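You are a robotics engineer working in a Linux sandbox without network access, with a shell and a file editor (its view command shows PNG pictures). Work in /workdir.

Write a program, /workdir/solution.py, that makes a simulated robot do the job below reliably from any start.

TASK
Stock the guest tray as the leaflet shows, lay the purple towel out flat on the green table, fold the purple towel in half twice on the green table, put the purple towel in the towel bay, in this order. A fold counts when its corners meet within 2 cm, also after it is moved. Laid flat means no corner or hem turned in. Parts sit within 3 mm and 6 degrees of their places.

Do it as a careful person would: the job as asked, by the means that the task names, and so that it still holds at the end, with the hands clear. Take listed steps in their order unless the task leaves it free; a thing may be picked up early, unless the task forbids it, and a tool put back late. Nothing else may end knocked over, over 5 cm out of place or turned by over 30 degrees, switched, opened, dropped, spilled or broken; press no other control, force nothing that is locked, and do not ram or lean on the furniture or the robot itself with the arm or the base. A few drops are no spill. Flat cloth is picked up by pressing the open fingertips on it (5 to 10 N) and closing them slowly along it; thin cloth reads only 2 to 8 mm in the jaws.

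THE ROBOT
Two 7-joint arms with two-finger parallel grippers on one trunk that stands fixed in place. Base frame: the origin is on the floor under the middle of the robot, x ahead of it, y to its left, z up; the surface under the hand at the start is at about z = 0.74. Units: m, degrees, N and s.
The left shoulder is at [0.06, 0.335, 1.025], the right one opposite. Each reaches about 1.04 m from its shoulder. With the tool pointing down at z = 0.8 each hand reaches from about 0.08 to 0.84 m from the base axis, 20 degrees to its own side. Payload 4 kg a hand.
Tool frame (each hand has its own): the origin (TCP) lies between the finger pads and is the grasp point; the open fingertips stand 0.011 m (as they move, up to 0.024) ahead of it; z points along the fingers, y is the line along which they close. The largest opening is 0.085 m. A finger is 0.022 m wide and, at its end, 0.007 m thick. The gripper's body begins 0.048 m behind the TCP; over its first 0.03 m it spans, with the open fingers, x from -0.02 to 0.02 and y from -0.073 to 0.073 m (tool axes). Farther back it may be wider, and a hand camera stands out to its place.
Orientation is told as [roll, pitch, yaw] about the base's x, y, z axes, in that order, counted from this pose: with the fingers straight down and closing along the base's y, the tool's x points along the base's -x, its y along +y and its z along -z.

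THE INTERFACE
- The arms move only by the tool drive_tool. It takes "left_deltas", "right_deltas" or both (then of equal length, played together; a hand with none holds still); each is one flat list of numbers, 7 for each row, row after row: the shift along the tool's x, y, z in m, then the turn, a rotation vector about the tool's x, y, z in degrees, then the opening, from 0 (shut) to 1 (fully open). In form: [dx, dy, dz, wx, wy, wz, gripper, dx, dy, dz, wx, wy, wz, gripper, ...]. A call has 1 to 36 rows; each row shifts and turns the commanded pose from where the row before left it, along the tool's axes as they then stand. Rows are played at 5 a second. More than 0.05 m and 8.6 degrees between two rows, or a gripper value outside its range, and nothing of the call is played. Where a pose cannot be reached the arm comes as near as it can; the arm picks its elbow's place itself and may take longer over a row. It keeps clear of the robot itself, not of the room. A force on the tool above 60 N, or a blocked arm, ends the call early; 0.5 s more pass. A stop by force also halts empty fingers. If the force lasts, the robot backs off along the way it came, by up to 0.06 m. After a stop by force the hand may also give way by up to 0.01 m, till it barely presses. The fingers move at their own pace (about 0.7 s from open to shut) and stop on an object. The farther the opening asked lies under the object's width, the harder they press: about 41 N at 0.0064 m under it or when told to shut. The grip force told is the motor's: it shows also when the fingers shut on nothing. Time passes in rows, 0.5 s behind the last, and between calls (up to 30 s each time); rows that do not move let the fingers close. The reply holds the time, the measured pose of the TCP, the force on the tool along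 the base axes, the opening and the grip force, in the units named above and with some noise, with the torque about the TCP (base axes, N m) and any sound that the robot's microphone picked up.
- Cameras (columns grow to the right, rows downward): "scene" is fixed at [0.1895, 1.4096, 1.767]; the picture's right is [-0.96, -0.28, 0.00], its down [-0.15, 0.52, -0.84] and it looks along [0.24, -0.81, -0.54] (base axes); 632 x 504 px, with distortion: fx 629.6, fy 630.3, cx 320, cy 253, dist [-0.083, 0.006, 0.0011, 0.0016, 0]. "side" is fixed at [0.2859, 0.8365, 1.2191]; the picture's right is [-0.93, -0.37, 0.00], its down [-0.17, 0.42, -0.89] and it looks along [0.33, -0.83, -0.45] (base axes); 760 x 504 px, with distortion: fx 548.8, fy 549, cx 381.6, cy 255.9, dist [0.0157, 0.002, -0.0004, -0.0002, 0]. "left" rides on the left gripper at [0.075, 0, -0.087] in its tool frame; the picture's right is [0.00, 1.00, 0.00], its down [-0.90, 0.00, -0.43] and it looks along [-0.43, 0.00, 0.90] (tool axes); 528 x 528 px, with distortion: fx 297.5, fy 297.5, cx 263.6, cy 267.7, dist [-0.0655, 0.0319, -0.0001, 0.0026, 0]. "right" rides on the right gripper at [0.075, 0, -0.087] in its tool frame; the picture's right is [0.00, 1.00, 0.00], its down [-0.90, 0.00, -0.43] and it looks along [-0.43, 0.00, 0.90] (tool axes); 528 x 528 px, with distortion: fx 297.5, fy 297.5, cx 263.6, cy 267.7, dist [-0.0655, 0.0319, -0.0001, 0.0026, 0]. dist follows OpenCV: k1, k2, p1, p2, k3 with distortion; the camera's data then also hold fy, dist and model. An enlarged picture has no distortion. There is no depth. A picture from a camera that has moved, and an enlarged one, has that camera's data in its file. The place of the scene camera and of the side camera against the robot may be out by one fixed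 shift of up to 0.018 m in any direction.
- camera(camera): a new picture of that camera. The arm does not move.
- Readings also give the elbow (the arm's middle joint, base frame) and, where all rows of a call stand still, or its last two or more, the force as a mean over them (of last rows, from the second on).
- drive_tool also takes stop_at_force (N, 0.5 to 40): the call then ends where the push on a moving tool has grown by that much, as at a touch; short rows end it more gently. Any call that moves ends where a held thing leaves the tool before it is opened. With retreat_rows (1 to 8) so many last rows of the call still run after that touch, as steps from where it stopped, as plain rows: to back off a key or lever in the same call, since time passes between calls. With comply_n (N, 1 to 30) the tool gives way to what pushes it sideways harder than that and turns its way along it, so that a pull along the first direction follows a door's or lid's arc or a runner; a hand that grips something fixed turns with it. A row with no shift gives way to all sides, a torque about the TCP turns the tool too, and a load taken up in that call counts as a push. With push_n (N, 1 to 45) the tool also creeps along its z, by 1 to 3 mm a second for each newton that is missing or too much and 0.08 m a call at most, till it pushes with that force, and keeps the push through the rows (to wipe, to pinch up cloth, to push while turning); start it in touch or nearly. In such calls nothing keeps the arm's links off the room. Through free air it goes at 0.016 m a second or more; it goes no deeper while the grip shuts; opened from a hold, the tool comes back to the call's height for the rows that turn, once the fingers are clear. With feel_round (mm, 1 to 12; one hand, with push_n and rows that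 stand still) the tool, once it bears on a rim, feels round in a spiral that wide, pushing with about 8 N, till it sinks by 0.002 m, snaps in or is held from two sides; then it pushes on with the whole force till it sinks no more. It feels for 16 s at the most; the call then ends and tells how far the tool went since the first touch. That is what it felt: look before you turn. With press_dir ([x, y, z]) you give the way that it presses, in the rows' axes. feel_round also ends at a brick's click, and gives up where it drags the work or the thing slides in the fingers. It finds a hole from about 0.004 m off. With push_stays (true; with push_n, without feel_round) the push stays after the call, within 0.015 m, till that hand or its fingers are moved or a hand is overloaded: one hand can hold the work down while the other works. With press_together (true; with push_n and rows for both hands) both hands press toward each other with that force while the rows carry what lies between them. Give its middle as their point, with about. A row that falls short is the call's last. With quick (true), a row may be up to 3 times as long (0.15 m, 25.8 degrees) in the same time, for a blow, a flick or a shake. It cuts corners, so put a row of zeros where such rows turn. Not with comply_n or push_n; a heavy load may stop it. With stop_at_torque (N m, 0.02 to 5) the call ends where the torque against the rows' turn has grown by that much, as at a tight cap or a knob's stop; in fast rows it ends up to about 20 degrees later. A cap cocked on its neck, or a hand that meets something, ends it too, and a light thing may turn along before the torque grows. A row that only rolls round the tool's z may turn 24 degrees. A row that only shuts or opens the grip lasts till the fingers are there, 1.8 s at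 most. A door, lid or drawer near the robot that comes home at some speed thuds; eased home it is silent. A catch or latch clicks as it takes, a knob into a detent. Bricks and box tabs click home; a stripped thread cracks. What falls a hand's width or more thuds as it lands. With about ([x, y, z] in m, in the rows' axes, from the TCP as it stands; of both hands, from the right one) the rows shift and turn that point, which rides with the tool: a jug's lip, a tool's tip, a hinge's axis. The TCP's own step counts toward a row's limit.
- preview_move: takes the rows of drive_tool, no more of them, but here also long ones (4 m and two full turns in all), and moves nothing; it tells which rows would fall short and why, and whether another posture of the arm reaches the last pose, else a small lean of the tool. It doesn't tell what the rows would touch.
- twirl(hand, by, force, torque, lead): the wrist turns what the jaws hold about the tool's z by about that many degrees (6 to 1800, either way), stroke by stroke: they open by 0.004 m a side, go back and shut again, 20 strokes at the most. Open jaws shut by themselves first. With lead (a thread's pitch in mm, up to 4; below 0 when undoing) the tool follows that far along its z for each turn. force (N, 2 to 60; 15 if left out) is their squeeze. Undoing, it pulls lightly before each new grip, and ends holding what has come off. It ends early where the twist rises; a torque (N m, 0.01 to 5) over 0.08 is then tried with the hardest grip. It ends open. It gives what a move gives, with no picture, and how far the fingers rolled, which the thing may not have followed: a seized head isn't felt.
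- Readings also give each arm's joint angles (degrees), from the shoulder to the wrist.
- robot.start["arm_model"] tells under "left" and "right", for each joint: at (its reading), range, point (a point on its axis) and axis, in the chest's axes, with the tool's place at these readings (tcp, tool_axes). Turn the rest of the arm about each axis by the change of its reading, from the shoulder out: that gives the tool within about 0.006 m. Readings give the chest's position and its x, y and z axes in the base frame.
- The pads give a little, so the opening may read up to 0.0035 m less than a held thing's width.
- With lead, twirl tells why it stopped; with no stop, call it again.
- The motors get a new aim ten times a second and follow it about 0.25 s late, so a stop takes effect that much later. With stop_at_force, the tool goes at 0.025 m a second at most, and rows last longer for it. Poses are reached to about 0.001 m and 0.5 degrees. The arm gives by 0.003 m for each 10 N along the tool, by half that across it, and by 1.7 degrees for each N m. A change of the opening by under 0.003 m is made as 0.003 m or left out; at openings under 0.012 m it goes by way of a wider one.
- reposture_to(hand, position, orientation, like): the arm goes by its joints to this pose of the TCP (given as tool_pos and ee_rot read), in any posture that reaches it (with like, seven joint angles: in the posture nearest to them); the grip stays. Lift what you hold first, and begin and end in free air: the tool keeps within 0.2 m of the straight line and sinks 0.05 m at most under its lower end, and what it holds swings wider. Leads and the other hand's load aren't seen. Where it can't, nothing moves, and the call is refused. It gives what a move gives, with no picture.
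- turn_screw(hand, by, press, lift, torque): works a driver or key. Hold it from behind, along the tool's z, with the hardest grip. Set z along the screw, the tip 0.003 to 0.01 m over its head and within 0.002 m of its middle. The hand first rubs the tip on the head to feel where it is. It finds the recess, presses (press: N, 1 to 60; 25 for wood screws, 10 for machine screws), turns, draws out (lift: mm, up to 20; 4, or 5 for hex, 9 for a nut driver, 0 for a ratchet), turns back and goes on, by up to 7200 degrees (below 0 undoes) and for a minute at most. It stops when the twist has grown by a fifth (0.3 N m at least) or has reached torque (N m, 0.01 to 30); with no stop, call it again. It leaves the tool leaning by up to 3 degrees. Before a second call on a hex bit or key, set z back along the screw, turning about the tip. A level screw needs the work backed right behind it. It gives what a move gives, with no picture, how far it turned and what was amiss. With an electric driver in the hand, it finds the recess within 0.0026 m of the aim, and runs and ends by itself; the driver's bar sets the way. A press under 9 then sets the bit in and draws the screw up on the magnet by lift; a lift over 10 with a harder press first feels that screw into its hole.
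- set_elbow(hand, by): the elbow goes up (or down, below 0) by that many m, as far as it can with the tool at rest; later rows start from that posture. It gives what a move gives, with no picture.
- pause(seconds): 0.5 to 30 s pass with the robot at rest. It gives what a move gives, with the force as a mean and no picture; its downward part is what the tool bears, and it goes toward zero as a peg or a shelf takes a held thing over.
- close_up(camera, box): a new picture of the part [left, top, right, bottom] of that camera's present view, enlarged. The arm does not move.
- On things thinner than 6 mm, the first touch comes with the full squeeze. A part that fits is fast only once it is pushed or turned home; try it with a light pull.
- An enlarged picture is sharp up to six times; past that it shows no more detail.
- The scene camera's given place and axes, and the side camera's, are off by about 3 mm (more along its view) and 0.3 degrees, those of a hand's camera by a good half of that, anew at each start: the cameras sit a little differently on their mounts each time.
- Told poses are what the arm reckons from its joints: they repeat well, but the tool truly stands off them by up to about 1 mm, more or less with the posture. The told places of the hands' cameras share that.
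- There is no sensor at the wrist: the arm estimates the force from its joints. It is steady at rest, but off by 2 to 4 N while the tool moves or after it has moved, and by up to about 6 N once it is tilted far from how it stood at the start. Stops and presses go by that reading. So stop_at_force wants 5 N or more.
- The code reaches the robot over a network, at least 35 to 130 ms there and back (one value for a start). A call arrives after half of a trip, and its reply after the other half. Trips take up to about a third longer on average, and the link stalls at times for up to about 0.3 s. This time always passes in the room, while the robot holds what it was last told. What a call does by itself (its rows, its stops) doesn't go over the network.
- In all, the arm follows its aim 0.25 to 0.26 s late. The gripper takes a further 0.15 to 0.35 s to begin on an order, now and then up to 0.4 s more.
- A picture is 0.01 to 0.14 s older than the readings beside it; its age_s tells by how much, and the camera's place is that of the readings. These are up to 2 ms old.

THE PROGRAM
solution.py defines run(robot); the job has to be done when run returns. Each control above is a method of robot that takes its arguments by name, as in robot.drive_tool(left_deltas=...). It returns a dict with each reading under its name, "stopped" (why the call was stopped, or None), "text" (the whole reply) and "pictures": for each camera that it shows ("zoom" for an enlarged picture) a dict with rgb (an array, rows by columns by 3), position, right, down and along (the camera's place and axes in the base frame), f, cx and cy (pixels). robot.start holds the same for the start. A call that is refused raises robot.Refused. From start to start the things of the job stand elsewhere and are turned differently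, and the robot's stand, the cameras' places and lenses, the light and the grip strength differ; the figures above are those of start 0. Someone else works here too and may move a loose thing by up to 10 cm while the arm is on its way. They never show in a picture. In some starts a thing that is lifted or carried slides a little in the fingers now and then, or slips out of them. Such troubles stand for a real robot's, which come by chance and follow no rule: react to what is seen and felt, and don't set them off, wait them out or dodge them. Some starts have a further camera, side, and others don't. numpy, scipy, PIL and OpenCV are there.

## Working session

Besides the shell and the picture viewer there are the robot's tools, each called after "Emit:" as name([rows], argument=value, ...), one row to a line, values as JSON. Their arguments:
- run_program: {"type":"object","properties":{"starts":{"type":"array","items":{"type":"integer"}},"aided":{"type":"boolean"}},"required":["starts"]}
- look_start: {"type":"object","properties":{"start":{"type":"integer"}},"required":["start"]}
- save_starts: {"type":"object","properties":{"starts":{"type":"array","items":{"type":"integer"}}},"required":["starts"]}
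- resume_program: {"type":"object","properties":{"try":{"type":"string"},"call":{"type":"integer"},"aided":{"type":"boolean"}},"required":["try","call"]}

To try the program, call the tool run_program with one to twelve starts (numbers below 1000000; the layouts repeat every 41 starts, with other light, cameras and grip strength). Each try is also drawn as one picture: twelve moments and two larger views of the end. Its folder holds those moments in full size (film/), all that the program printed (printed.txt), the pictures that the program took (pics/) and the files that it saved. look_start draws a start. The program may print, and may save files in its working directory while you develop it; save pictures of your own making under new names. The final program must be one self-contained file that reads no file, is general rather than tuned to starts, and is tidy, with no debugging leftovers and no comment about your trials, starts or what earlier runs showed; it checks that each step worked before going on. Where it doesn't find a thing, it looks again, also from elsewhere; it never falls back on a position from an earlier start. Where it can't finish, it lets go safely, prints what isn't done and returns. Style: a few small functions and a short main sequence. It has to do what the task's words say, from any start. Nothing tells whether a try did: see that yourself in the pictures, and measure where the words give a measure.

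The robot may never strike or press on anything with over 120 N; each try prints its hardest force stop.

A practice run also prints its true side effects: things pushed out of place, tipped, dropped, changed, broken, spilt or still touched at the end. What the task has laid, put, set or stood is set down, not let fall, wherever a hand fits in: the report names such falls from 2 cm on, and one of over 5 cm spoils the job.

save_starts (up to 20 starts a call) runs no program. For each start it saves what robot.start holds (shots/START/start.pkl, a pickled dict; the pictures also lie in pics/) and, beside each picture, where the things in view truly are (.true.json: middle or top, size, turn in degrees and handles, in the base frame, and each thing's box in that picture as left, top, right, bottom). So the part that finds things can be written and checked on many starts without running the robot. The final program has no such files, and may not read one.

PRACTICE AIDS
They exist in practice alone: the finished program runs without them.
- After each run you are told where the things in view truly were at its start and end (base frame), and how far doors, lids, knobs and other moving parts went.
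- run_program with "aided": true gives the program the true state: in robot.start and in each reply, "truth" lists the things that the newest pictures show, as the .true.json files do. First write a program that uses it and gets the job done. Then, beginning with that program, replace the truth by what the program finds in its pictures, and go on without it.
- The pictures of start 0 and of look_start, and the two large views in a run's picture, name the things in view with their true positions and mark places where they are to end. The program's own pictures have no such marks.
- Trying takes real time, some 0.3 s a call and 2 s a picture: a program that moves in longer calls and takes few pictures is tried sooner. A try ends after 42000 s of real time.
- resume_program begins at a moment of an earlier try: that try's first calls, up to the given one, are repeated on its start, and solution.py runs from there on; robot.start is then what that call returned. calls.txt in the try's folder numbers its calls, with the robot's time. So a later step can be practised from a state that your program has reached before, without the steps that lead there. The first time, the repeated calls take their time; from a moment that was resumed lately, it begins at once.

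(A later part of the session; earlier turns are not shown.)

Emit:
run_program(starts=[0,2,5,7], aided=true)

```text
start 0: the program ran to its end; ended at 264 s after 146 calls; force stops 0; side effects: none; picture: runs/014_start0/film.png
truly, at the start (base frame, m): guest tray middle [0.596, -0.404, 0.753], turned 20.0 degrees; green rinsing cup middle [0.565, 0.404, 0.784], turned -92.0 degrees; green cup lid middle [0.408, 0.394, 0.761], turned 3.0 degrees; shampoo bottle middle [0.641, 0.286, 0.79], turned -92.0 degrees; body wash bottle middle [0.571, 0.289, 0.79], turned -92.0 degrees; white soap dish middle [0.366, 0.254, 0.755], turned 50.0 degrees; yellow soap bar middle [0.492, 0.306, 0.759], turned -92.0 degrees; toothbrush box middle [0.651, 0.421, 0.827], turned -92.0 degrees; toothbrush box middle [0.649, 0.361, 0.827], turned -92.0 degrees; purple towel middle [0.604, 0.005, 0.754], its own corners [[0.731, 0.129, 0.743], [0.484, 0.175, 0.744], [0.489, -0.117, 0.743], [0.687, -0.168, 0.758]], 62% lying open; green table top [0.72, 0.0, 0.74], turned -90.0 degrees; towel bay top [0.619, -0.47, 0.745], turned 20.0 degrees; grey parts board middle [0.529, 0.35, 0.753], turned -92.0 degrees; leaflet middle [0.874, 0.087, 0.873], turned -105.0 degrees
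truly, at the end (base frame, m): guest tray middle [0.598, -0.407, 0.753], turned 20.0 degrees; green rinsing cup middle [0.494, -0.301, 0.791], turned -105.0 degrees; green cup lid middle [0.495, -0.302, 0.836], turned 7.0 degrees; shampoo bottle middle [0.641, 0.286, 0.79], turned -92.0 degrees; body wash bottle middle [0.571, 0.289, 0.79], turned -92.0 degrees; white soap dish middle [0.366, 0.254, 0.755], turned 50.0 degrees; yellow soap bar middle [0.492, 0.306, 0.759], turned -92.0 degrees; toothbrush box middle [0.651, 0.421, 0.827], turned -92.0 degrees; toothbrush box middle [0.433, -0.018, 0.749], turned -161.0 degrees; purple towel middle [0.604, 0.005, 0.754], its own corners [[0.731, 0.129, 0.743], [0.484, 0.175, 0.744], [0.489, -0.117, 0.743], [0.687, -0.168, 0.758]], 62% lying open; green table top [0.72, 0.0, 0.74], turned -90.0 degrees; towel bay top [0.622, -0.473, 0.745], turned 20.0 degrees; grey parts board middle [0.529, 0.35, 0.753], turned -92.0 degrees
 199 713] in hand toothbrush box 0.29 [ -3.3 -15.1   0.5] yaw -0.0 tilt 0.2 | slid 0.65 [ -2.7 -42.1   6.3] yaw 0.0 tilt 14.6
[110 202 725] set down -4.6 [-0.9, -0.2, -0.3]
[111 203 729] TRUTH moved toothbrush box [0.433, -0.018, 0.749] -161.0 90
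[111 203 729] seat toothbrush box 0.08 grip [  0.   0. 149.] yaw -90.0 tilt 180.0
[113 206 736] close toothbrush box 0.45 [422.2   8.9 740.6] yaw 20.0 tilt 7.3
[113 206 736]   level 0.42 [432.9  -8.  740. ] yaw 19.8 tilt 0.0 TRUE err [-0.1 10.  71. ] yaw -161.0 tilt 90 z 0.749
[115 207 740] close toothbrush box 0.43 [432.9 -20.4 738.9] yaw 18.1 tilt 1.4
[115 207 740]   level 0.49 [438.5 -31.9 740. ] yaw 18.9 tilt 0.0 TRUE err [  5.4 -13.9  71. ] yaw -161.0 tilt 90 z 0.749
[118 213 753] grip toothbrush box 0.024 0.0212 0.2 [-2.0, -1.6, 1.7] [59.8, 35.0, 34.0, 94.1, -22.4, 57.5, -89.5]
Trouble: the fingers missed the toothbrush box
[131 230 805] update tray 0.83 [ 597.4 -405.6  739.1] yaw 20.1 tilt 0.2
[131 230 805] update board 0.83 [527.4 349.5 738.9] yaw 87.9 tilt 0.1
[131 230 811] update cup 0.19 [454.9 -38.7 774.9] yaw 173.2 tilt 89.8
[131 230 812] update lid 0.82 [ 493.9 -301.1  823.4] yaw 23.3 tilt 1.1
[131 230 815] update toothbrush box 0.8 [458.6 -94.4 747.9] yaw -159.4 tilt 90.3
[131 230 815] update toothbrush box 0.79 [658.3 428.  748.6] yaw 84.5 tilt 4.5
[131 230 816] update soap dish 0.84 [365.4 254.6 746. ] yaw 49.7 tilt 6.1
[131 230 816] update soap 0.94 [491.1 306.1 747. ] yaw 88.0 tilt 1.1
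[131 230 816] update shampoo 0.77 [640.8 285.5 747.5] yaw -6.5 tilt 0.2
[131 230 817] update body wash 0.74 [570.7 288.  748.3] yaw -3.8 tilt 0.1
Trouble: neither hand can get at the toothbrush box
[145 256 878] update tray 0.83 [ 597.5 -405.4  738.6] yaw 20.2 tilt 0.2
[145 256 878] update board 0.83 [527.5 349.7 738.6] yaw 88.0 tilt 0.2
[145 256 883] update cup 0.19 [454.3 -42.4 772.6] yaw -175.7 tilt 87.1
[145 256 883] update lid 0.82 [ 494.  -301.4  822.1] yaw 30.7 tilt 3.2
[145 256 884] update toothbrush box 0.9 [457.7 -92.3 747.8] yaw -155.5 tilt 91.4
[145 256 884] update toothbrush box 0.82 [653.6 422.7 747.8] yaw 84.8 tilt 1.7
[145 256 884] update soap dish 0.84 [365.4 254.6 745.2] yaw 49.8 tilt 5.6
[145 256 884] update soap 0.94 [491.2 306.3 746.7] yaw 87.9 tilt 1.0
[145 256 884] update shampoo 0.78 [641.1 285.7 746.8] yaw -5.4 tilt 0.1
[145 256 885] update body wash 0.72 [570.9 288.2 747.7] yaw -4.5 tilt 0.1
Trouble: neither hand can get at the toothbrush box
Not done: too many attempts
[146 256 903] end

start 2: the program ran to its end; ended at 323 s after 185 calls; force stops 0; side effects: guest brush1 is still touched; picture: runs/014_start2/film.png
truly, at the start (base frame, m): guest tray middle [0.523, -0.495, 0.753], turned -97.0 degrees; green rinsing cup middle [0.317, 0.295, 0.784], turned -155.0 degrees; green cup lid middle [0.405, 0.251, 0.761], turned -93.0 degrees; shampoo bottle middle [0.569, 0.128, 0.79], turned -93.0 degrees; body wash bottle middle [0.499, 0.132, 0.79], turned -93.0 degrees; white soap dish middle [0.34, 0.154, 0.756], turned -93.0 degrees; yellow soap bar middle [0.42, 0.15, 0.759], turned -93.0 degrees; toothbrush box middle [0.58, 0.263, 0.827], turned -93.0 degrees; toothbrush box middle [0.578, 0.203,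 0.827], turned -93.0 degrees; purple towel middle [0.531, -0.154, 0.754], its own corners [[0.681, -0.061, 0.743], [0.449, 0.036, 0.744], [0.393, -0.25, 0.743], [0.577, -0.341, 0.758]], 63% lying open; green table top [0.67, -0.15, 0.74], turned -90.0 degrees; towel bay top [0.453, -0.487, 0.745], turned -97.0 degrees; grey parts board middle [0.457, 0.194, 0.753], turned -93.0 degrees
truly, at the end (base frame, m): guest tray middle [0.52, -0.498, 0.753], turned -98.0 degrees; green rinsing cup middle [0.662, -0.453, 0.791], turned -143.0 degrees; green cup lid middle [0.661, -0.453, 0.836], turned -117.0 degrees; shampoo bottle middle [0.569, 0.128, 0.79], turned -93.0 degrees; body wash bottle middle [0.499, 0.132, 0.79], turned -93.0 degrees; white soap dish middle [0.34, 0.154, 0.756], turned -93.0 degrees; yellow soap bar middle [0.42, 0.15, 0.759], turned -93.0 degrees; toothbrush box middle [0.58, 0.263, 0.827], turned -93.0 degrees; toothbrush box middle [0.66, -0.527, 0.889], turned -97.0 degrees; purple towel middle [0.531, -0.154, 0.754], its own corners [[0.681, -0.061, 0.743], [0.449, 0.036, 0.744], [0.393, -0.25, 0.743], [0.577, -0.341, 0.758]], 63% lying open; green table top [0.67, -0.15, 0.74], turned -90.0 degrees; towel bay top [0.45, -0.489, 0.745], turned -98.0 degrees; grey parts board middle [0.457, 0.194, 0.753], turned -93.0 degrees
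 0.6 | slid 0.87 [ 2.4  0.  -0.4] yaw -0.1 tilt 1.2
[153 273 982] tray 0.88 [ 519.2 -496.4  738.9] yaw -97.6 tilt 0.4 seat moved [ 0.   0.1 -0.1]
Trouble: the toothbrush box would not line up with its seat
[158 281 1007] in hand toothbrush box 0.77 [-2.5 -0.2  0. ] yaw 0.0 tilt 0.3 | slid 0.9 [-10.4   0.3  -2.7] yaw 0.0 tilt 3.8
[160 284 1016] set down -4.3 [-1.3, -0.3, 0.9]
[171 294 1047] update tray 0.84 [ 518.6 -496.7  738.8] yaw -97.6 tilt 0.4
[171 294 1047] update board 0.76 [458.2 195.  738.4] yaw 87.3 tilt 0.3
[171 294 1054] update cup 0.19 [685.7   3.  746.6] yaw -0.3 tilt 15.7
[171 294 1054] update lid 0.67 [ 658.9 -452.5  823.6] yaw -104.7 tilt 3.2
[171 294 1054] update toothbrush box 0.79 [374.6 -69.9 738.9] yaw 84.9 tilt 0.4
[171 294 1055] update toothbrush box 0.81 [582.8 263.  744.8] yaw 86.6 tilt 0.4
[171 294 1055] update soap dish 0.79 [341.5 155.9 745.6] yaw 87.5 tilt 8.0
[171 294 1055] update soap 0.9 [420.9 151.9 745.1] yaw 87.2 tilt 5.4
[171 294 1055] update shampoo 0.76 [568.9 131.5 745. ] yaw 3.4 tilt 2.3
[171 294 1056] update body wash 0.79 [500.  132.1 745.6] yaw -1.0 tilt 0.1
[172 294 1073] seat toothbrush box 1.04 grip [  0.    0.  149.4] yaw -0.0 tilt 180.0
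[174 307 1081] close toothbrush box 0.91 [371.7 -69.9 737. ] yaw 83.4 tilt 0.3
[174 307 1081]   level 0.9 [372.2 -68.9 739.9] yaw 83.9 tilt 0.1 TRUE err [-0.7  1.2 -0.1] yaw -97.0 tilt 0 z 0.82
[177 313 1091] grip toothbrush box 0.018 0.0178 7.2 [0.2, -0.5, 2.2] [22.7, 26.3, -23.4, 107.2, 13.3, 49.3, 31.4]
[179 318 1110] in hand toothbrush box 0.49 [ 3.   0.4 -0. ] yaw 0.0 tilt 0.1 | slid 0.61 [  0.   -0.1 -11.9] yaw -0.0 tilt 0.5
[179 318 1110] tray 0.88 [ 519.3 -496.8  739. ] yaw -97.6 tilt 0.4 seat moved [0.6 0.  0.2]
[181 320 1115] in hand toothbrush box 0.66 [ 1.7  0.2 -0. ] yaw -0.1 tilt 0.3 | slid 0.73 [ -1.2  -0.  -11.7] yaw -0.0 tilt 0.4
[181 320 1115] tray 0.88 [ 519.3 -496.6  739.1] yaw -97.6 tilt 0.4 seat moved [0.  0.  0.1]
[183 321 1120] in hand toothbrush box 0.79 [ 2.6  0.2 -0.1] yaw -0.0 tilt 0.6 | slid 0.86 [ -0.1   0.1 -12. ] yaw -0.0 tilt 0.0
[183 321 1120] tray 0.89 [ 519.3 -496.8  739.1] yaw -97.6 tilt 0.4 seat moved [ 0.1  0.  -0. ]
[185 322 1126] in hand toothbrush box 0.85 [ 2.6  0.2 -0. ] yaw -0.0 tilt 0.6 | slid 0.85 [ 2.7  0.2 -0.4] yaw -0.0 tilt 1.1
[185 322 1126] tray 0.89 [ 519.2 -496.9  739.1] yaw -97.6 tilt 0.4 seat moved [-0.1 -0.1  0. ]
Trouble: the toothbrush box would not line up with its seat
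Not done: too many attempts
[185 322 1126] end

start 5: the program ran to its end; ended at 237 s after 134 calls; force stops 0; side effects: none; picture: runs/014_start5/film.png
truly, at the start (base frame, m): guest tray middle [0.642, -0.515, 0.753], turned 14.0 degrees; green rinsing cup middle [0.568, 0.348, 0.784], turned -94.0 degrees; green cup lid middle [0.478, 0.355, 0.761], turned -94.0 degrees; shampoo bottle middle [0.639, 0.227, 0.79], turned -94.0 degrees; body wash bottle middle [0.569, 0.233, 0.79], turned -94.0 degrees; white soap dish middle [0.376, 0.197, 0.755], turned 112.0 degrees; yellow soap bar middle [0.491, 0.253, 0.759], turned -94.0 degrees; toothbrush box middle [0.654, 0.362, 0.827], turned -94.0 degrees; toothbrush box middle [0.65, 0.302, 0.827], turned -94.0 degrees; purple towel middle [0.581, -0.08, 0.754], its own corners [[0.712, 0.039, 0.743], [0.466, 0.093, 0.744], [0.463, -0.199, 0.743], [0.659, -0.255, 0.758]], 63% lying open; green table top [0.72, -0.05, 0.74], turned -90.0 degrees; towel bay top [0.659, -0.583, 0.745], turned 14.0 degrees; grey parts board middle [0.529, 0.296, 0.753], turned -94.0 degrees
truly, at the end (base frame, m): guest tray middle [0.641, -0.515, 0.753], turned 14.0 degrees; green rinsing cup middle [0.548, -0.398, 0.791], turned -124.0 degrees; green cup lid middle [0.547, -0.398, 0.836], turned -157.0 degrees; shampoo bottle middle [0.639, 0.227, 0.79], turned -94.0 degrees; body wash bottle middle [0.569, 0.233, 0.79], turned -94.0 degrees; white soap dish middle [0.376, 0.197, 0.755], turned 112.0 degrees; yellow soap bar middle [0.491, 0.253, 0.759], turned -94.0 degrees; toothbrush box middle [0.654, 0.362, 0.827], turned -94.0 degrees; toothbrush box middle [0.594, -0.3, 0.768],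 turned -161.0 degrees; purple towel middle [0.58, -0.08, 0.754], its own corners [[0.712, 0.039, 0.743], [0.466, 0.093, 0.744], [0.463, -0.199, 0.743], [0.659, -0.255, 0.758]], 63% lying open; green table top [0.72, -0.05, 0.74], turned -90.0 degrees; towel bay top [0.659, -0.583, 0.745], turned 14.0 degrees; grey parts board middle [0.529, 0.296, 0.753], turned -94.0 degrees
truly, parts that move: brown carton front bottom flap turns from 90 (shut) to 0 (open) degrees: 0 at the start, 0 to 0 on the way, 0 at the end
.4  56.8] yaw -161.0 tilt 100 z 0.768
Trouble: the toothbrush box does not sit in its place
[105 175 639] update tray 0.8 [ 639.7 -512.9  738.6] yaw 14.5 tilt 0.4
[105 175 639] update board 0.81 [528.7 295.1 737.8] yaw 85.8 tilt 0.2
[105 175 646] update cup 0.32 [ 567.2 -269.9  763.2] yaw 8.9 tilt 75.2
[105 175 647] update lid 0.82 [ 545.5 -397.1  823.6] yaw 11.7 tilt 1.6
[105 175 649] update toothbrush box 0.77 [ 618.7 -373.4  777.9] yaw -132.1 tilt 98.8
[105 175 650] update toothbrush box 0.8 [654.6 361.2 745.2] yaw 87.1 tilt 0.1
[105 175 650] update soap dish 0.8 [376.  196.9 743.5] yaw 111.6 tilt 6.1
[105 175 650] update soap 0.94 [490.9 253.  746.5] yaw 85.9 tilt 1.3
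[105 175 650] update shampoo 0.76 [633.8 226.8 746.3] yaw -0.6 tilt 4.5
[105 175 651] update body wash 0.72 [569.7 232.1 746.9] yaw 1.8 tilt 0.4
Trouble: neither hand can get at the toothbrush box
[119 202 719] update tray 0.8 [ 639.8 -513.   738.7] yaw 14.5 tilt 0.5
[119 202 719] update board 0.81 [528.6 295.  737.8] yaw 85.8 tilt 0.1
[119 202 726] update cup 0.29 [ 541.  -279.4  768.8] yaw 21.4 tilt 86.9
[119 202 726] update lid 0.82 [ 545.3 -397.4  824.1] yaw 13.0 tilt 1.8
[119 202 727] update toothbrush box 0.84 [ 618.8 -374.2  778.8] yaw -132.2 tilt 99.0
[119 202 727] update toothbrush box 0.79 [654.5 361.  745.2] yaw 87.0 tilt 0.1
[119 202 727] update soap dish 0.81 [376.1 197.  744.1] yaw 111.6 tilt 6.6
[119 202 727] update soap 0.94 [491.  252.6 746.5] yaw 85.9 tilt 0.6
[119 202 728] update shampoo 0.76 [640.1 226.6 746.6] yaw 1.7 tilt 0.5
[119 202 728] update body wash 0.73 [569.5 232.2 747.1] yaw 6.0 tilt 0.4
Trouble: neither hand can get at the toothbrush box
[133 226 789] update tray 0.8 [ 639.6 -513.2  739.2] yaw 14.5 tilt 0.6
[133 226 789] update board 0.81 [528.5 295.1 738. ] yaw 85.8 tilt 0.2
[133 226 797] update cup 0.33 [ 568.8 -270.4  763.5] yaw -50.3 tilt 76.4
[133 226 797] update lid 0.81 [ 545.1 -397.4  824.5] yaw 12.8 tilt 2.9
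[133 226 798] update toothbrush box 0.84 [ 618.6 -374.7  779.5] yaw -131.8 tilt 99.0
[133 226 798] update toothbrush box 0.8 [654.1 361.2 745.3] yaw 87.4 tilt 0.1
[133 226 798] update soap dish 0.81 [376.3 197.1 744.1] yaw 111.7 tilt 6.9
[133 226 798] update soap 0.94 [490.9 252.9 747. ] yaw 85.9 tilt 1.2
[133 226 799] update shampoo 0.77 [639.  227.2 746.9] yaw 0.7 tilt 0.4
[133 226 799] update body wash 0.73 [569.7 232.  747.6] yaw 7.0 tilt 0.2
Trouble: neither hand can get at the toothbrush box
Not done: too many attempts
[134 226 824] end

start 7: the program ran to its end; ended at 293 s after 152 calls; force stops 0; side effects: guest brush0 is still touched; picture: runs/014_start7/film.png
truly, at the start (base frame, m): guest tray middle [0.641, -0.508, 0.753], turned -83.0 degrees; green rinsing cup middle [0.601, 0.313, 0.784], turned -91.0 degrees; green cup lid middle [0.413, 0.34, 0.76], turned 119.0 degrees; shampoo bottle middle [0.68, 0.197, 0.79], turned -91.0 degrees; body wash bottle middle [0.61, 0.198, 0.79], turned -91.0 degrees; white soap dish middle [0.411, 0.223, 0.755], turned 164.0 degrees; yellow soap bar middle [0.53, 0.214, 0.759], turned -91.0 degrees; toothbrush box middle [0.687, 0.332, 0.827], turned -91.0 degrees; toothbrush box middle [0.686, 0.272, 0.827], turned -91.0 degrees; purple towel middle [0.634, -0.106, 0.754], its own corners [[0.732, 0.041, 0.743], [0.481, 0.035, 0.744], [0.547, -0.25, 0.743], [0.752, -0.257, 0.758]], 61% lying open; green table top [0.77, -0.1, 0.74], turned -90.0 degrees; towel bay top [0.572, -0.516, 0.745], turned -83.0 degrees; grey parts board middle [0.566, 0.258, 0.753], turned -91.0 degrees
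truly, at the end (base frame, m): guest tray middle [0.641, -0.508, 0.753], turned -83.0 degrees; green rinsing cup middle [0.767, -0.429, 0.791], turned -107.0 degrees; green cup lid middle [0.768, -0.429, 0.836], turned -109.0 degrees; shampoo bottle middle [0.68, 0.197, 0.79], turned -91.0 degrees; body wash bottle middle [0.61, 0.198, 0.79], turned -91.0 degrees; white soap dish middle [0.411, 0.223, 0.755], turned 164.0 degrees; yellow soap bar middle [0.53, 0.214, 0.759], turned -91.0 degrees; toothbrush box middle [0.784, -0.56, 0.898], turned -83.0 degrees; toothbrush box middle [0.784, -0.502, 0.825], turned 97.0 degrees; purple towel middle [0.634, -0.106, 0.754], its own corners [[0.732, 0.041, 0.743], [0.481, 0.035, 0.744], [0.547, -0.25, 0.743], [0.752, -0.257, 0.758]], 61% lying open; green table top [0.77, -0.1, 0.74], turned -90.0 degrees; towel bay top [0.572, -0.516, 0.745], turned -83.0 degrees; grey parts board middle [0.566, 0.258, 0.753], turned -91.0 degrees
truly, parts that move: brown carton left bottom flap turns from 90 (shut) to 0 (open) degrees: 0 at the start, 0 to 0 on the way, 0 at the end; brown carton front bottom flap turns from 90 (shut) to 0 (open) degrees: 0 at the start, 0 to 0 on the way, 0 at the end; brown carton back bottom flap turns from 90 (shut) to 0 (open) degrees: 0 at the start, 0 to 0 on the way, 0 at the end
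13 (right hand): the force on the tool changed by as much as was asked; the commanded pose now lies on the row's line, as far along as the tool got
[118 224 794] lowered toothbrush box 8.3 [0.2, -0.2, -0.1] [4.8, 67.3, 77.9, 48.0, -78.1, 85.7, -131.1]
[119 243 880] felt -15.2 [-3.  -0.6] clock: 243.0
left_tool_pos: [0.4495, 0.3803, 1.1009]
left_ee_rot: [0.2, -0.2, 36.4]
left_force: [-0.9, -0.5, -0.6]
left_mean force: [-0.3, -0.65, -0.59]
left_ft_torque: [0.01, -0.09, 0.1]
left_width: 0.0853
left_grip_force: 0.1
left_joint angles: [-48.8, 19.0,
[122 246 894] check toothbrush box 0.82 [ 1.  -0.1 -0.2] yaw -0.1 tilt 0.2 TRUE err [-0.9 -0.5 -0.2] yaw 97.0 tilt 0 z 0.825
[123 246 896] relay toothbrush box left 0.26 [436. -36. 740.] yaw 150.0 tilt 0.0 grip [  0.    0.  149.4] yaw 180.0 tilt 180.0
[125 249 906] close toothbrush box 0.89 [687.4 335.7 744.5] yaw 89.3 tilt 1.5
[125 249 906]   level 0.86 [687.7 330.3 747. ] yaw 89.8 tilt 0.1 TRUE err [ 0.6 -1.8 -0. ] yaw -91.0 tilt 0 z 0.827
[128 254 919] grip toothbrush box 0.018 0.0175 13.0 [0.2, 0.7, 0.1] [-12.8, 54.4, -32.1, 54.9, 26.6, 76.8, 77.2]
[130 259 937] in hand toothbrush box 0.64 [-1.9  0.3 -0. ] yaw 0.1 tilt 0.4 | slid 0.74 [  0.9   0.2 -11.1] yaw -0.1 tilt 0.9
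[132 262 948] set down -5.7 [-1.2, -0.4, 1.4]
[133 263 952] seat toothbrush box 2.21 grip [  0.    5.9 150.3] yaw 90.0 tilt 165.0
[135 269 967] close toothbrush box 0.92 [437.5 -36.4 738.3] yaw 148.8 tilt 0.2
[135 269 967]   level 0.91 [437.  -36.9 739.9] yaw 149.2 tilt 0.1 TRUE err [-0.1 -0.9 -0.1] yaw -31.0 tilt 0 z 0.82
[138 274 980] grip toothbrush box 0.024 0.024 10.7 [-0.2, -0.5, -0.1] [81.2, 46.8, 80.2, 111.9, -66.9, 66.6, -95.5]
[140 281 1003] in hand toothbrush box 0.58 [-1.1  1.5 -0.1] yaw 0.1 tilt 0.6 | slid 0.7 [ -2.1  -3.  -10.7] yaw 0.0 tilt 0.9
[140 281 1003] tray 0.88 [ 641.1 -507.9  740.5] yaw -82.7 tilt 0.1 seat moved [ 0.2 -0.1  0.3]
[142 282 1008] in hand toothbrush box 0.76 [0.2 2.5 0.2] yaw -0.0 tilt 0.7 | slid 0.87 [-0.1 -8.2 -9.1] yaw -0.0 tilt 3.9
[142 282 1008] tray 0.88 [ 641.  -508.   740.3] yaw -82.7 tilt 0.1 seat moved [-0.1 -0.1 -0.1]
[143 284 1013] stopped: the right hand fell short
Trouble: the right hand fell short
[146 287 1022] stopped: the right hand fell short
Trouble: the right hand fell short
[149 290 1033] stopped: the right hand fell short
Trouble: the right hand fell short
[152 293 1041] stopped: the right hand fell short
Trouble: the right hand fell short
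Not done: too many attempts
[152 293 1041] end
```

```bash
cd /workdir && cut -c1-230 runs/014_start0/printed.txt | head -90
```

```text
[1 2 8] TRUTH moved toothbrush box [0.649, 0.361, 0.827] -92.0 0
[11 10 43] update tray 0.89 [ 595.1 -402.1  738.3] yaw 19.7 tilt 0.1
[11 10 44] update board 0.74 [527.4 350.  739. ] yaw 87.9 tilt 0.1
[11 10 44] update cup 0.78 [565.  405.4 744. ] yaw -3.5 tilt 1.5
[11 10 45] update lid 0.82 [407.4 394.3 749.2] yaw 5.0 tilt 1.9
[11 10 45] update toothbrush box 0.81 [647.1 360.2 748.4] yaw 89.4 tilt 0.2
[11 10 46] update toothbrush box 0.79 [650.  420.4 745.5] yaw 86.1 tilt 0.3
[11 10 46] update soap dish 0.84 [365.3 254.5 745.7] yaw 49.6 tilt 5.4
[11 10 46] update soap 0.94 [490.9 306.6 747. ] yaw 88.0 tilt 1.7
[11 10 46] update shampoo 0.78 [639.8 285.4 747.5] yaw -2.8 tilt 0.7
[11 10 47] update body wash 0.74 [570.4 288.2 748.1] yaw -3.5 tilt 0.0
[12 10 64] update cup 0.84 [573.6 408.4 742.4] yaw -5.3 tilt 6.9
[12 10 65] relay cup left 0.02 [428.  16. 740.] yaw 0.0 tilt 0.0 grip [ 0.   0.  70.4] yaw -150.0 tilt 180.0
[14 19 77] close cup 0.79 [570.  404.7 744.9] yaw -4.0 tilt 2.1
[14 19 77]   level 0.8 [565.9 403.9 746.9] yaw -2.5 tilt 0.1 TRUE err [ 1.  -0.1  0.4] yaw -92.0 tilt 0 z 0.784
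[17 25 97] grip cup 0.056 0.056 19.8 [0.4, -1.5, 2.7] [-7.4, 41.7, 1.8, 91.1, -1.9, 47.1, 159.9]
[19 30 126] in hand cup 0.76 [0.2 0.3 1.6] yaw 0.0 tilt 0.3 | slid 0.77 [-0. -0.  2.] yaw -0.0 tilt 0.3
[21 34 146] stopped: stopped in row 7 (left hand): the force on the tool changed by as much as was asked; the commanded pose now lies on the row's line, as far along as the tool got
[21 34 146] set down -0.4 [-0.4, 0.7, 3.1]
[22 35 150] seat cup 0.4 grip [ 0.   0.  70.4] yaw -30.0 tilt 180.0
[24 40 172] close cup 0.75 [425.3  15.5 737.8] yaw -0.5 tilt 2.2
[24 40 172]   level 0.73 [428.7  15.1 739.8] yaw -0.6 tilt 0.0 TRUE err [-0.3  0.1  0.3] yaw -92.0 tilt 0 z 0.777
[27 46 192] grip cup 0.056 0.056 19.7 [-1.2, 0.1, 1.3] [48.2, 41.8, 8.2, 92.9, -7.4, 46.2, -66.7]
[29 50 208] in hand cup 0.73 [ 0.6 -0.3  0.5] yaw -0.0 tilt 0.3 | slid 0.73 [ 0.6 -0.3  0.6] yaw -0.0 tilt 0.4
[29 50 208] tray 0.91 [ 596.  -404.   738.8] yaw 19.6 tilt 0.1 seat moved [ 0.9 -1.9  0.6]
[31 54 226] stopped: stopped in row 8 (right hand): the force on the tool changed by as much as was asked; the commanded pose now lies on the row's line, as far along as the tool got
[31 54 226] lowered cup 7.1 [0.0, 1.1, -0.1] [12.6, 33.3, 12.2, 106.3, -9.8, 42.1, -35.5]
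[32 63 279] stopped: stopped in row 5 (right hand): it sank and bears again, or is held from two sides; the commanded pose is now the measured one
[32 63 279] felt -0.6 [ 2.7 -1.4] clock: 63.1
left_tool_pos: [0.4483, 0.3809, 1.0995]
left_ee_rot: [0.0, 0.0, 36.7]
left_force: [1.0, -0.4, -1.5]
left_mean force: [1.38, -0.59, -1.29]
left_ft_torque: [-0.07, -0.01, -0.02]
left_width: 0.0852
left_grip_force: 0.1
left_joint angles: [-2.4, 10.7, 
[35 66 293] check cup 0.82 [ 0.  -2.6 -0.2] yaw 0.2 tilt 0.4 TRUE err [-0.5  0.8 -0.7] yaw -105.0 tilt 0 z 0.791
[36 66 294] update lid 0.82 [407.5 394.7 748.6] yaw 9.2 tilt 6.2
[36 66 295] relay lid left 0.13 [428.  16. 740.] yaw 0.0 tilt 0.0 grip [ 0.   0.  39.1] yaw -90.0 tilt 180.0
[38 69 306] close lid 0.8 [408.4 394.1 748.3] yaw 1.6 tilt 1.8
[38 69 306]   level 0.8 [408.5 394.9 747. ] yaw 2.6 tilt 0.0 TRUE err [0.5 0.9 0. ] yaw 3.0 tilt 0 z 0.761
[41 74 323] grip lid 0.015 0.0152 20.4 [0.7, 1.4, 1.6] [-5.8, 32.0, 6.8, 123.8, -8.3, 24.7, 109.0]
[43 79 342] in hand lid 0.44 [ 0.3 -0.9  0.2] yaw -0.0 tilt 0.0 | slid 0.5 [ 0.1 -2.3  2.1] yaw -0.0 tilt 5.2
[45 82 355] stopped: stopped in row 7 (left hand): the force on the tool changed by as much as was asked; the commanded pose now lies on the row's line, as far along as the tool got
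[45 82 355] set down 1.2 [-1.8, 1.9, 2.8]
[46 84 358] seat lid 0.35 grip [ 0.   0.  39.1] yaw -45.0 tilt 180.0
[48 87 371] close lid 0.78 [425.6  14.8 740. ] yaw 2.6 tilt 1.4
[48 87 371]   level 0.78 [425.5  14.9 739.9] yaw 3.9 tilt 0.0 TRUE err [-0.5 -0.1 -0.1] yaw 2.0 tilt 0 z 0.754
[51 93 387] grip lid 0.015 0.0156 18.6 [-0.5, -0.4, 0.0] [50.3, 44.6, 11.4, 94.6, -12.0, 41.9, -78.0]
[53 98 403] in hand lid 0.46 [-0.2 -0.1 -0. ] yaw -0.0 tilt 0.1 | slid 0.52 [ 0.2 -0.7 -2.5] yaw 1.1 tilt 15.6
[53 98 403] tray 0.9 [ 598.2 -406.6  739. ] yaw 20.2 tilt 0.2 seat moved [ 1.3 -3.6  0.2]
[55 101 417] lowered lid -0.2 [-1.3, 0.1, 7.4] [13.4, 30.1, 14.0, 104.6, -9.7, 46.4, -34.6]
[58 104 427] check lid 0.77 [ 0.7 -0.5 -0. ] yaw -0.2 tilt 1.8 TRUE err [-0.8  0.6  0.2] yaw 7.0 tilt 0 z 0.836
[59 104 428] relay toothbrush box left 0.22 [428.  12. 740.] yaw 45.0 tilt 0.0 grip [  0.    0.  149.4] yaw 180.0 tilt 180.0
[61 108 434] close toothbrush box 0.89 [650.1 364.3 747.7] yaw 88.0 tilt 1.5
[61 108 434]   level 0.87 [649.8 360.5 747. ] yaw 88.0 tilt 0.0 TRUE err [ 0.7 -0.5  0. ] yaw -92.0 tilt 0 z 0.827
[64 114 451] grip toothbrush box 0.018 0.0176 11.5 [1.5, -0.4, 2.2] [6.9, 45.5, 19.9, 67.1, -14.7, 69.6, 104.7]
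[66 118 469] in hand toothbrush box 0.6 [ 1.3  0.2 -0.1] yaw 0.0 tilt 0.5 | slid 0.7 [  3.4   0.2 -11.6] yaw -0.0 tilt 0.2
[68 122 481] set down -4.2 [1.4, -0.6, 1.1]
[69 123 486] seat toothbrush box 0.13 grip [  0.   0. 149.] yaw -90.0 tilt 180.0
[71 126 498] close toothbrush box 0.9 [424.   10.8 739.2] yaw 44.3 tilt 0.2
[71 126 498]   level 0.89 [424.5  10.4 739.9] yaw 44.1 tilt 0.1 TRUE err [-0.4 -0.6 -0.1] yaw -136.0 tilt 0 z 0.82
[74 131 510] grip toothbrush box 0.024 0.0236 10.1 [1.3, -0.5, 0.9] [49.4, 34.4, 10.8, 89.5, -7.4, 56.9, -82.3]
[76 135 525] in hand toothbrush box 0.5 [ 0.2  0.6 -0. ] yaw -0.0 tilt 0.2 | slid 0.6 [  0.5   0.7 -12.1] yaw 0.0 tilt 1.1
[76 135 525] tray 0.9 [ 598.1 -407.   739.1] yaw 20.2 tilt 0.2 seat moved [-0.2 -0.4  0.1]
[78 137 530] in hand toothbrush box 0.6 [-0.1 -2.  -0.1] yaw 0.0 tilt 0.7 | slid 0.7 [  0.2   1.2 -12. ] yaw 0.0 tilt 0.6
[78 137 530] tray 0.9 [ 598.2 -406.7  739.3] yaw 20.2 tilt 0.2 seat moved [0.2 0.3 0.2]
[80 138 534] in hand toothbrush box 0.72 [ 0.1 -3.6 -0. ] yaw -0.0 tilt 0.6 | slid 0.76 [ 0.4 -2.5 -4.6] yaw -0.0 tilt 1.0
[80 138 534] tray 0.9 [ 598.  -406.8  739.4] yaw 20.2 tilt 0.2 seat moved [-0.  0.  0.]
[82 143 549] lowered toothbrush box -2.7 [-0.1, -0.3, 4.4] [17.8, 34.3, 19.2, 85.3, -12.8, 63.5, -65.6]
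[84 146 559] TRUTH moved toothbrush box [0.589, -0.34, 0.775] -159.0 90
[85 146 560] check toothbrush box 0.23 [ -0.4 -17.    0.1] yaw 0.3 tilt 2.0 TRUE err [-20.6  56.3  49.4] yaw -159.0 tilt 90 z 0.775
Trouble: the toothbrush box does not sit in its place
[98 162 603] update tray 0.78 [ 597.5 -405.6  738.6] yaw 20.2 tilt 0.2
[98 162 603] update board 0.83 [527.5 349.6 738.8] yaw 87.9 tilt 0.1
[98 162 611] update cup 0.2 [ 409.1 -285.9  777. ] yaw 93.2 tilt 99.9
[98 162 611] update lid 0.83 [ 494.  -301.3  822.3] yaw 20.2 tilt 2.7
[98 162 617] update toothbrush box 0.6 [ 561.1 -266.2  739.5] yaw 22.7 tilt 76.1
[98 162 618] update toothbrush box 0.78 [650.7 420.2 746. ] yaw 86.2 tilt 0.2
[98 162 618] update soap dish 0.84 [365.5 254.6 745.3] yaw 49.8 tilt 5.5
[98 162 618] update soap 0.94 [491.2 306.2 747. ] yaw 88.0 tilt 0.7
[98 162 618] update shampoo 0.79 [640.7 285.6 747.3] yaw -5.5 tilt 0.1
[98 162 619] update body wash 0.73 [570.8 288.1 748. ] yaw -3.3 tilt 0.1
[99 162 651] relay toothbrush box right 2.26 [428.  16. 740.] yaw 30.0 tilt 0.0 grip [  0.   11.5 149.9] yaw -90.0 tilt 150.0
[101 186 667] close toothbrush box 0.64 [ 542.5 -241.5  735.9] yaw 23.6 tilt 73.8
[103 187 670] close toothbrush box 0.68 [ 549.4 -241.6  741.4] yaw 21.6 tilt 77.2
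[106 194 693] grip toothbrush box 0.024 0.0236 11.4 [1.8, -0.1, 3.4] [-8.0, 63.0, 23.1, 61.5, -42.4, 86.9, -31.2]
[108 199 713] in hand toothbrush box 0.29 [ -3.3 -15.1   0.5] yaw -0.0 tilt 0.2 | slid 0.65 [ -2.7 -42.1   6.3] yaw 0.0 tilt 14.6
[110 202 725] set down -4.6 [-0.9, -0.2, -0.3]
```

```bash
cd /workdir && cut -c1-200 runs/014_start7/printed.txt | grep -v update | head -120
```

```text
[1 2 6] TRUTH moved toothbrush box [0.686, 0.272, 0.827] -91.0 0
[12 11 69] relay cup left 0.08 [ 464. -112.  740.] yaw 0.0 tilt 0.0 grip [ 0.   0.  70.4] yaw -150.0 tilt 180.0
[14 21 82] close cup 0.8 [605.7 312.7 744.9] yaw 4.1 tilt 2.4
[14 21 82]   level 0.79 [601.7 312.6 746.9] yaw 4.6 tilt 0.0 TRUE err [ 0.7 -0.4  0.4] yaw -91.0 tilt 0 z 0.784
[17 26 105] grip cup 0.056 0.056 17.8 [0.5, -1.5, 0.1] [4.1, 44.7, 4.6, 84.1, -4.3, 51.5, 151.8]
[19 31 134] in hand cup 0.78 [ 1.2  0.6 -0.2] yaw 0.0 tilt 0.2 | slid 0.78 [ 1.2  0.6 -0.3] yaw 0.0 tilt 0.2
[21 34 149] stopped: stopped in row 7 (left hand): the force on the tool changed by as much as was asked; the commanded pose now lies on the row's line, as far along as the tool got
[21 34 149] set down -0.5 [-1.1, 1.1, -0.4]
[22 36 153] seat cup 2.04 grip [-2.4  4.1 71.8] yaw -60.0 tilt 165.0
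[24 42 172] close cup 0.81 [ 465.2 -110.2  740.1] yaw 2.8 tilt 2.5
[24 42 172]   level 0.8 [ 462.5 -111.7  740. ] yaw 3.6 tilt 0.0 TRUE err [ 0.5 -0.7  0.5] yaw -91.0 tilt 0 z 0.777
[27 47 189] grip cup 0.056 0.056 18.0 [1.0, 1.7, 3.6] [50.8, 39.1, 18.2, 102.1, 4.4, 42.1, -99.8]
[29 52 206] in hand cup 0.83 [ 2.  -2.8 -1.4] yaw -0.0 tilt 0.6 | slid 0.91 [ 2.  -2.7 -3.3] yaw -0.0 tilt 0.7
[29 52 206] tray 0.89 [ 642.3 -508.3  740.2] yaw -82.8 tilt 0.1 seat moved [ 0.8 -1.2  0.1]
[31 55 219] stopped: stopped in row 6 (right hand): the force on the tool changed by as much as was asked; the commanded pose now lies on the row's line, as far along as the tool got
[31 55 219] lowered cup 12.0 [0.3, -0.5, 0.7] [3.6, 62.8, 17.7, 42.1, -2.9, 70.4, -63.2]
[32 61 250] stopped: stopped in row 5 (right hand): it sank and bears again, or is held from two sides; the commanded pose is now the measured one
[32 61 250] felt -0.6 [-1.   1.2] clock: 61.1
left_tool_pos: [0.4504, 0.3798, 1.0998]
left_ee_rot: [0.2, 0.0, 36.5]
left_force: [0.0, 0.5, -1.2]
left_mean force: [0.11, 0.85, -1.05]
left_ft_torque: [-0.23, 0.03, 0.03]
left_width: 0.0853
left_grip_force: 0.2
left_joint angles: [4.3, 11.0, 14.6,
[35 64 264] check cup 0.9 [-1.  -0.9  0.3] yaw 0.7 tilt 0.3 TRUE err [0.7 0.  0.8] yaw -107.0 tilt 0 z 0.791
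[36 64 266] relay lid left 1.2 [ 464. -112.  740.] yaw 15.0 tilt 0.0 grip [ 5.9 -1.6 40.4] yaw -15.0 tilt 165.0
[38 70 283] close lid 0.76 [417.3 339.6 747. ] yaw -3.2 tilt 19.1
[38 70 283]   level 0.56 [412.1 339.6 747. ] yaw -0.1 tilt 0.0 TRUE err [-0.9 -0.4  1. ] yaw 119.0 tilt 19 z 0.76
[40 76 302] close lid 0.85 [416.7 339.3 747.7] yaw 3.5 tilt 15.5
[40 76 302]   level 0.55 [416.  338.6 740. ] yaw -0.1 tilt 0.0 TRUE err [ 3.  -1.4 -6. ] yaw 119.0 tilt 19 z 0.76
[43 81 318] grip lid 0.015 0.0152 17.7 [1.3, -0.3, -1.1] [-21.6, 43.1, -28.4, 107.1, 21.6, 51.2, 161.9]
[45 88 349] in hand lid 0.64 [ 0.9  0.5 -0.2] yaw -0.0 tilt 0.0 | slid 0.7 [ 1.2  0.5 -1.1] yaw 0.0 tilt 6.9
[47 92 363] stopped: stopped in row 7 (left hand): the force on the tool changed by as much as was asked; the commanded pose now lies on the row's line, as far along as the tool got
[47 92 363] set down -0.0 [-0.7, 0.0, -0.1]
[48 93 367] seat lid 2.12 grip [-5.3  3.1 40.4] yaw -30.0 tilt 165.0
[50 99 385] close lid 0.83 [ 461.4 -109.9  740.6] yaw 2.1 tilt 3.3
[50 99 385]   level 0.81 [ 461.6 -109.9  740.2] yaw 4.7 tilt 0.0 TRUE err [0.6 0.1 0.2] yaw -75.0 tilt 0 z 0.754
[53 105 400] grip lid 0.015 0.0155 17.6 [0.2, -0.1, 0.2] [48.9, 39.4, 15.0, 111.7, 10.4, 24.5, -77.0]
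[55 110 418] in hand lid 0.64 [-1.4  1.   0.6] yaw 0.0 tilt 0.1 | slid 0.72 [-0.7  0.6  1.6] yaw 0.1 tilt 4.5
[55 110 418] tray 0.89 [ 642.4 -508.2  740.2] yaw -82.8 tilt 0.1 seat moved [0.1 0.2 0. ]
[57 111 423] in hand lid 0.7 [-0.   0.1 -0. ] yaw -0.0 tilt 0.0 | slid 0.69 [ 0.9 -0.5 -1.2] yaw 0.2 tilt 6.5
[57 111 423] tray 0.89 [ 642.5 -508.2  740. ] yaw -82.7 tilt 0.1 seat moved [ 0.   0.  -0.2]
[59 115 438] lowered lid 1.3 [0.0, 0.5, 6.2] [0.9, 64.1, 18.5, 34.4, -7.4, 77.6, -59.8]
[62 118 450] check lid 0.76 [-0.4  0.7  0.2] yaw 0.2 tilt 0.6 TRUE err [1.4 0.  1. ] yaw -109.0 tilt 0 z 0.836
[63 118 451] relay toothbrush box left 0.38 [ 464. -112.  740.] yaw 135.0 tilt 0.0 grip [  0.    0.  149.4] yaw 180.0 tilt 180.0
[65 121 459] close toothbrush box 0.9 [687.  274.9 747.2] yaw 90.1 tilt 1.8
[65 121 459]   level 0.88 [686.4 270.1 747. ] yaw 89.3 tilt 0.1 TRUE err [ 0.3 -1.8  0. ] yaw -91.0 tilt 0 z 0.827
[68 127 476] grip toothbrush box 0.018 0.018 10.0 [-0.8, -0.3, 1.2] [-0.8, 51.9, -15.6, 54.4, 12.9, 75.2, 78.2]
[70 132 494] in hand toothbrush box 0.62 [ 0.3 -0.7 -0. ] yaw 0.0 tilt 0.4 | slid 0.71 [  3.4  -1.  -11.7] yaw 0.1 tilt 0.6
[72 135 505] set down -4.9 [-0.2, -0.4, 0.1]
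[73 136 508] seat toothbrush box 1.03 grip [  0.    5.9 150.3] yaw 90.0 tilt 165.0
[75 141 520] close toothbrush box 0.91 [ 465.1 -113.9  738.6] yaw 133.8 tilt 0.4
[75 141 520]   level 0.91 [ 464.8 -114.   739.9] yaw 133.7 tilt 0.1 TRUE err [-0.3  0.1 -0.1] yaw -47.0 tilt 0 z 0.82
[78 147 532] grip toothbrush box 0.024 0.024 12.7 [1.1, 0.8, 0.3] [41.9, 22.7, 23.4, 114.7, -27.6, 33.0, -135.5]
[80 154 555] in hand toothbrush box 0.6 [1.2 4.3 0.2] yaw -0.0 tilt 0.0 | slid 0.84 [  1.3   3.5 -13.1] yaw 0.0 tilt 3.0
[80 154 555] tray 0.9 [ 640.8 -507.7  740.2] yaw -82.7 tilt 0.0 seat moved [-1.7  0.6  0.2]
[82 155 560] in hand toothbrush box 0.77 [1.1 1.5 1.2] yaw -0.0 tilt 0.5 | slid 0.9 [  0.4   1.  -14.9] yaw 0.0 tilt 0.9
[82 155 560] tray 0.89 [ 641.  -507.5  740.3] yaw -82.8 tilt 0.0 seat moved [0.2 0.1 0.2]
[84 157 568] in hand toothbrush box 0.73 [ 1.4  6.4 -0.3] yaw -0.1 tilt 0.4 | slid 0.87 [  0.  -12.8  -1.2] yaw 0.1 tilt 6.3
[84 157 568] tray 0.89 [ 640.8 -508.   740.2] yaw -82.8 tilt 0.0 seat moved [-0.2 -0.5 -0.2]
[86 159 575] in hand toothbrush box 0.74 [-1.4 -4.9 -0.1] yaw 0.0 tilt 0.3 | slid 0.79 [-1.4 -6.1 -3. ] yaw -0.1 tilt 2.5
[86 159 575] tray 0.89 [ 640.8 -507.7  740.3] yaw -82.7 tilt 0.0 seat moved [-0.   0.3  0.1]
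Trouble: the toothbrush box would not line up with its seat
[91 167 605] in hand toothbrush box 0.87 [ 0.7  0.3 -0.4] yaw -0.1 tilt 0.8 | slid 0.81 [-0.2 -0.7 -2.7] yaw -0.0 tilt 2.3
[93 171 616] set down -3.4 [0.5, 0.5, -0.6]
[94 172 620] TRUTH moved toothbrush box [0.454, -0.115, 0.82] -82.0 2
[106 189 706] seat toothbrush box 1.49 grip [ -0.   -5.9 150.3] yaw -90.0 tilt 165.0
[108 204 717] close toothbrush box 0.9 [ 456.8 -114.9  738.8] yaw 98.1 tilt 0.2
[108 204 717]   level 0.9 [ 457.3 -114.8  739.9] yaw 98.3 tilt 0.0 TRUE err [ 1.3  0.2 -0.1] yaw -82.0 tilt 0 z 0.82
[111 210 731] grip toothbrush box 0.024 0.0235 12.5 [2.5, 0.7, 1.6] [56.5, 50.4, 60.4, 83.3, -40.2, 86.8, 15.8]
[114 218 767] in hand toothbrush box 0.72 [0.3 0.7 0.5] yaw 0.0 tilt 0.5 | slid 0.82 [  0.5   1.3 -12.8] yaw 0.1 tilt 1.4
[114 218 767] tray 0.9 [ 640.8 -508.   740.1] yaw -82.7 tilt 0.1 seat moved [-0.5 -0.4  0.2]
[116 220 775] in hand toothbrush box 0.84 [-0.6 -3.4  0.1] yaw -0.0 tilt 0.8 | slid 0.88 [-0.   0.3 -8.4] yaw -0.0 tilt 0.3
[116 220 775] tray 0.9 [ 640.8 -507.8  740.2] yaw -82.7 tilt 0.1 seat moved [0.1 0.2 0.2]
[118 224 794] stopped: stopped in row 13 (right hand): the force on the tool changed by as much as was asked; the commanded pose now lies on the row's line, as far along as the tool got
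[118 224 794] lowered toothbrush box 8.3 [0.2, -0.2, -0.1] [4.8, 67.3, 77.9, 48.0, -78.1, 85.7, -131.1]
[119 243 880] felt -15.2 [-3.  -0.6] clock: 243.0
left_tool_pos: [0.4495, 0.3803, 1.1009]
left_ee_rot: [0.2, -0.2, 36.4]
left_force: [-0.9, -0.5, -0.6]
left_mean force: [-0.3, -0.65, -0.59]
left_ft_torque: [0.01, -0.09, 0.1]
left_width: 0.0853
left_grip_force: 0.1
left_joint angles: [-48.8, 19.0,
[122 246 894] check toothbrush box 0.82 [ 1.  -0.1 -0.2] yaw -0.1 tilt 0.2 TRUE err [-0.9 -0.5 -0.2] yaw 97.0 tilt 0 z 0.825
[123 246 896] relay toothbrush box left 0.26 [436. -36. 740.] yaw 150.0 tilt 0.0 grip [  0.    0.  149.4] yaw 180.0 tilt 180.0
[125 249 906] close toothbrush box 0.89 [687.4 335.7 744.5] yaw 89.3 tilt 1.5
[125 249 906]   level 0.86 [687.7 330.3 747. ] yaw 89.8 tilt 0.1 TRUE err [ 0.6 -1.8 -0. ] yaw -91.0 tilt 0 z 0.827
[128 254 919] grip toothbrush box 0.018 0.0175 13.0 [0.2, 0.7, 0.1] [-12.8, 54.4, -32.1, 54.9, 26.6, 76.8, 77.2]
[130 259 937] in hand toothbrush box 0.64 [-1.9  0.3 -0. ] yaw 0.1 tilt 0.4 | slid 0.74 [  0.9   0.2 -11.1] yaw -0.1 tilt 0.9
[132 262 948] set down -5.7 [-1.2, -0.4, 1.4]
[133 263 952] seat toothbrush box 2.21 grip [  0.    5.9 150.3] yaw 90.0 tilt 165.0
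[135 269 967] close toothbrush box 0.92 [437.5 -36.4 738.3] yaw 148.8 tilt 0.2
[135 269 967]   level 0.91 [437.  -36.9 739.9] yaw 149.2 tilt 0.1 TRUE err [-0.1 -0.9 -0.1] yaw -31.0 tilt 0 z 0.82
[138 274 980] grip toothbrush box 0.024 0.024 10.7 [-0.2, -0.5, -0.1] [81.2, 46.8, 80.2, 111.9, -66.9, 66.6, -95.5]
[140 281 1003] in hand toothbrush box 0.58 [-1.1  1.5 -0.1] yaw 0.1 tilt 0.6 | slid 0.7 [ -2.1  -3.  -10.7] yaw 0.0 tilt 0.9
[140 281 1003] tray 0.88 [ 641.1 -507.9  740.5] yaw -82.7 tilt 0.1 seat moved [ 0.2 -0.1  0.3]
[142 282 1008] in hand toothbrush box 0.76 [0.2 2.5 0.2] yaw -0.0 tilt 0.7 | slid 0.87 [-0.1 -8.2 -9.1] yaw -0.0 tilt 3.9
[142 282 1008] tray 0.88 [ 641.  -508.   740.3] yaw -82.7 tilt 0.1 seat moved [-0.1 -0.1 -0.1]
[143 284 1013] stopped: the right hand fell short
Trouble: the right hand fell short
[146 287 1022] stopped: the right hand fell short
Trouble: the right hand fell short
[149 290 1033] stopped: the right hand fell short
Trouble: the right hand fell short
[152 293 1041] stopped: the right hand fell short
Trouble: the right hand fell short
Not done: too many attempts
[152 293 1041] end
```

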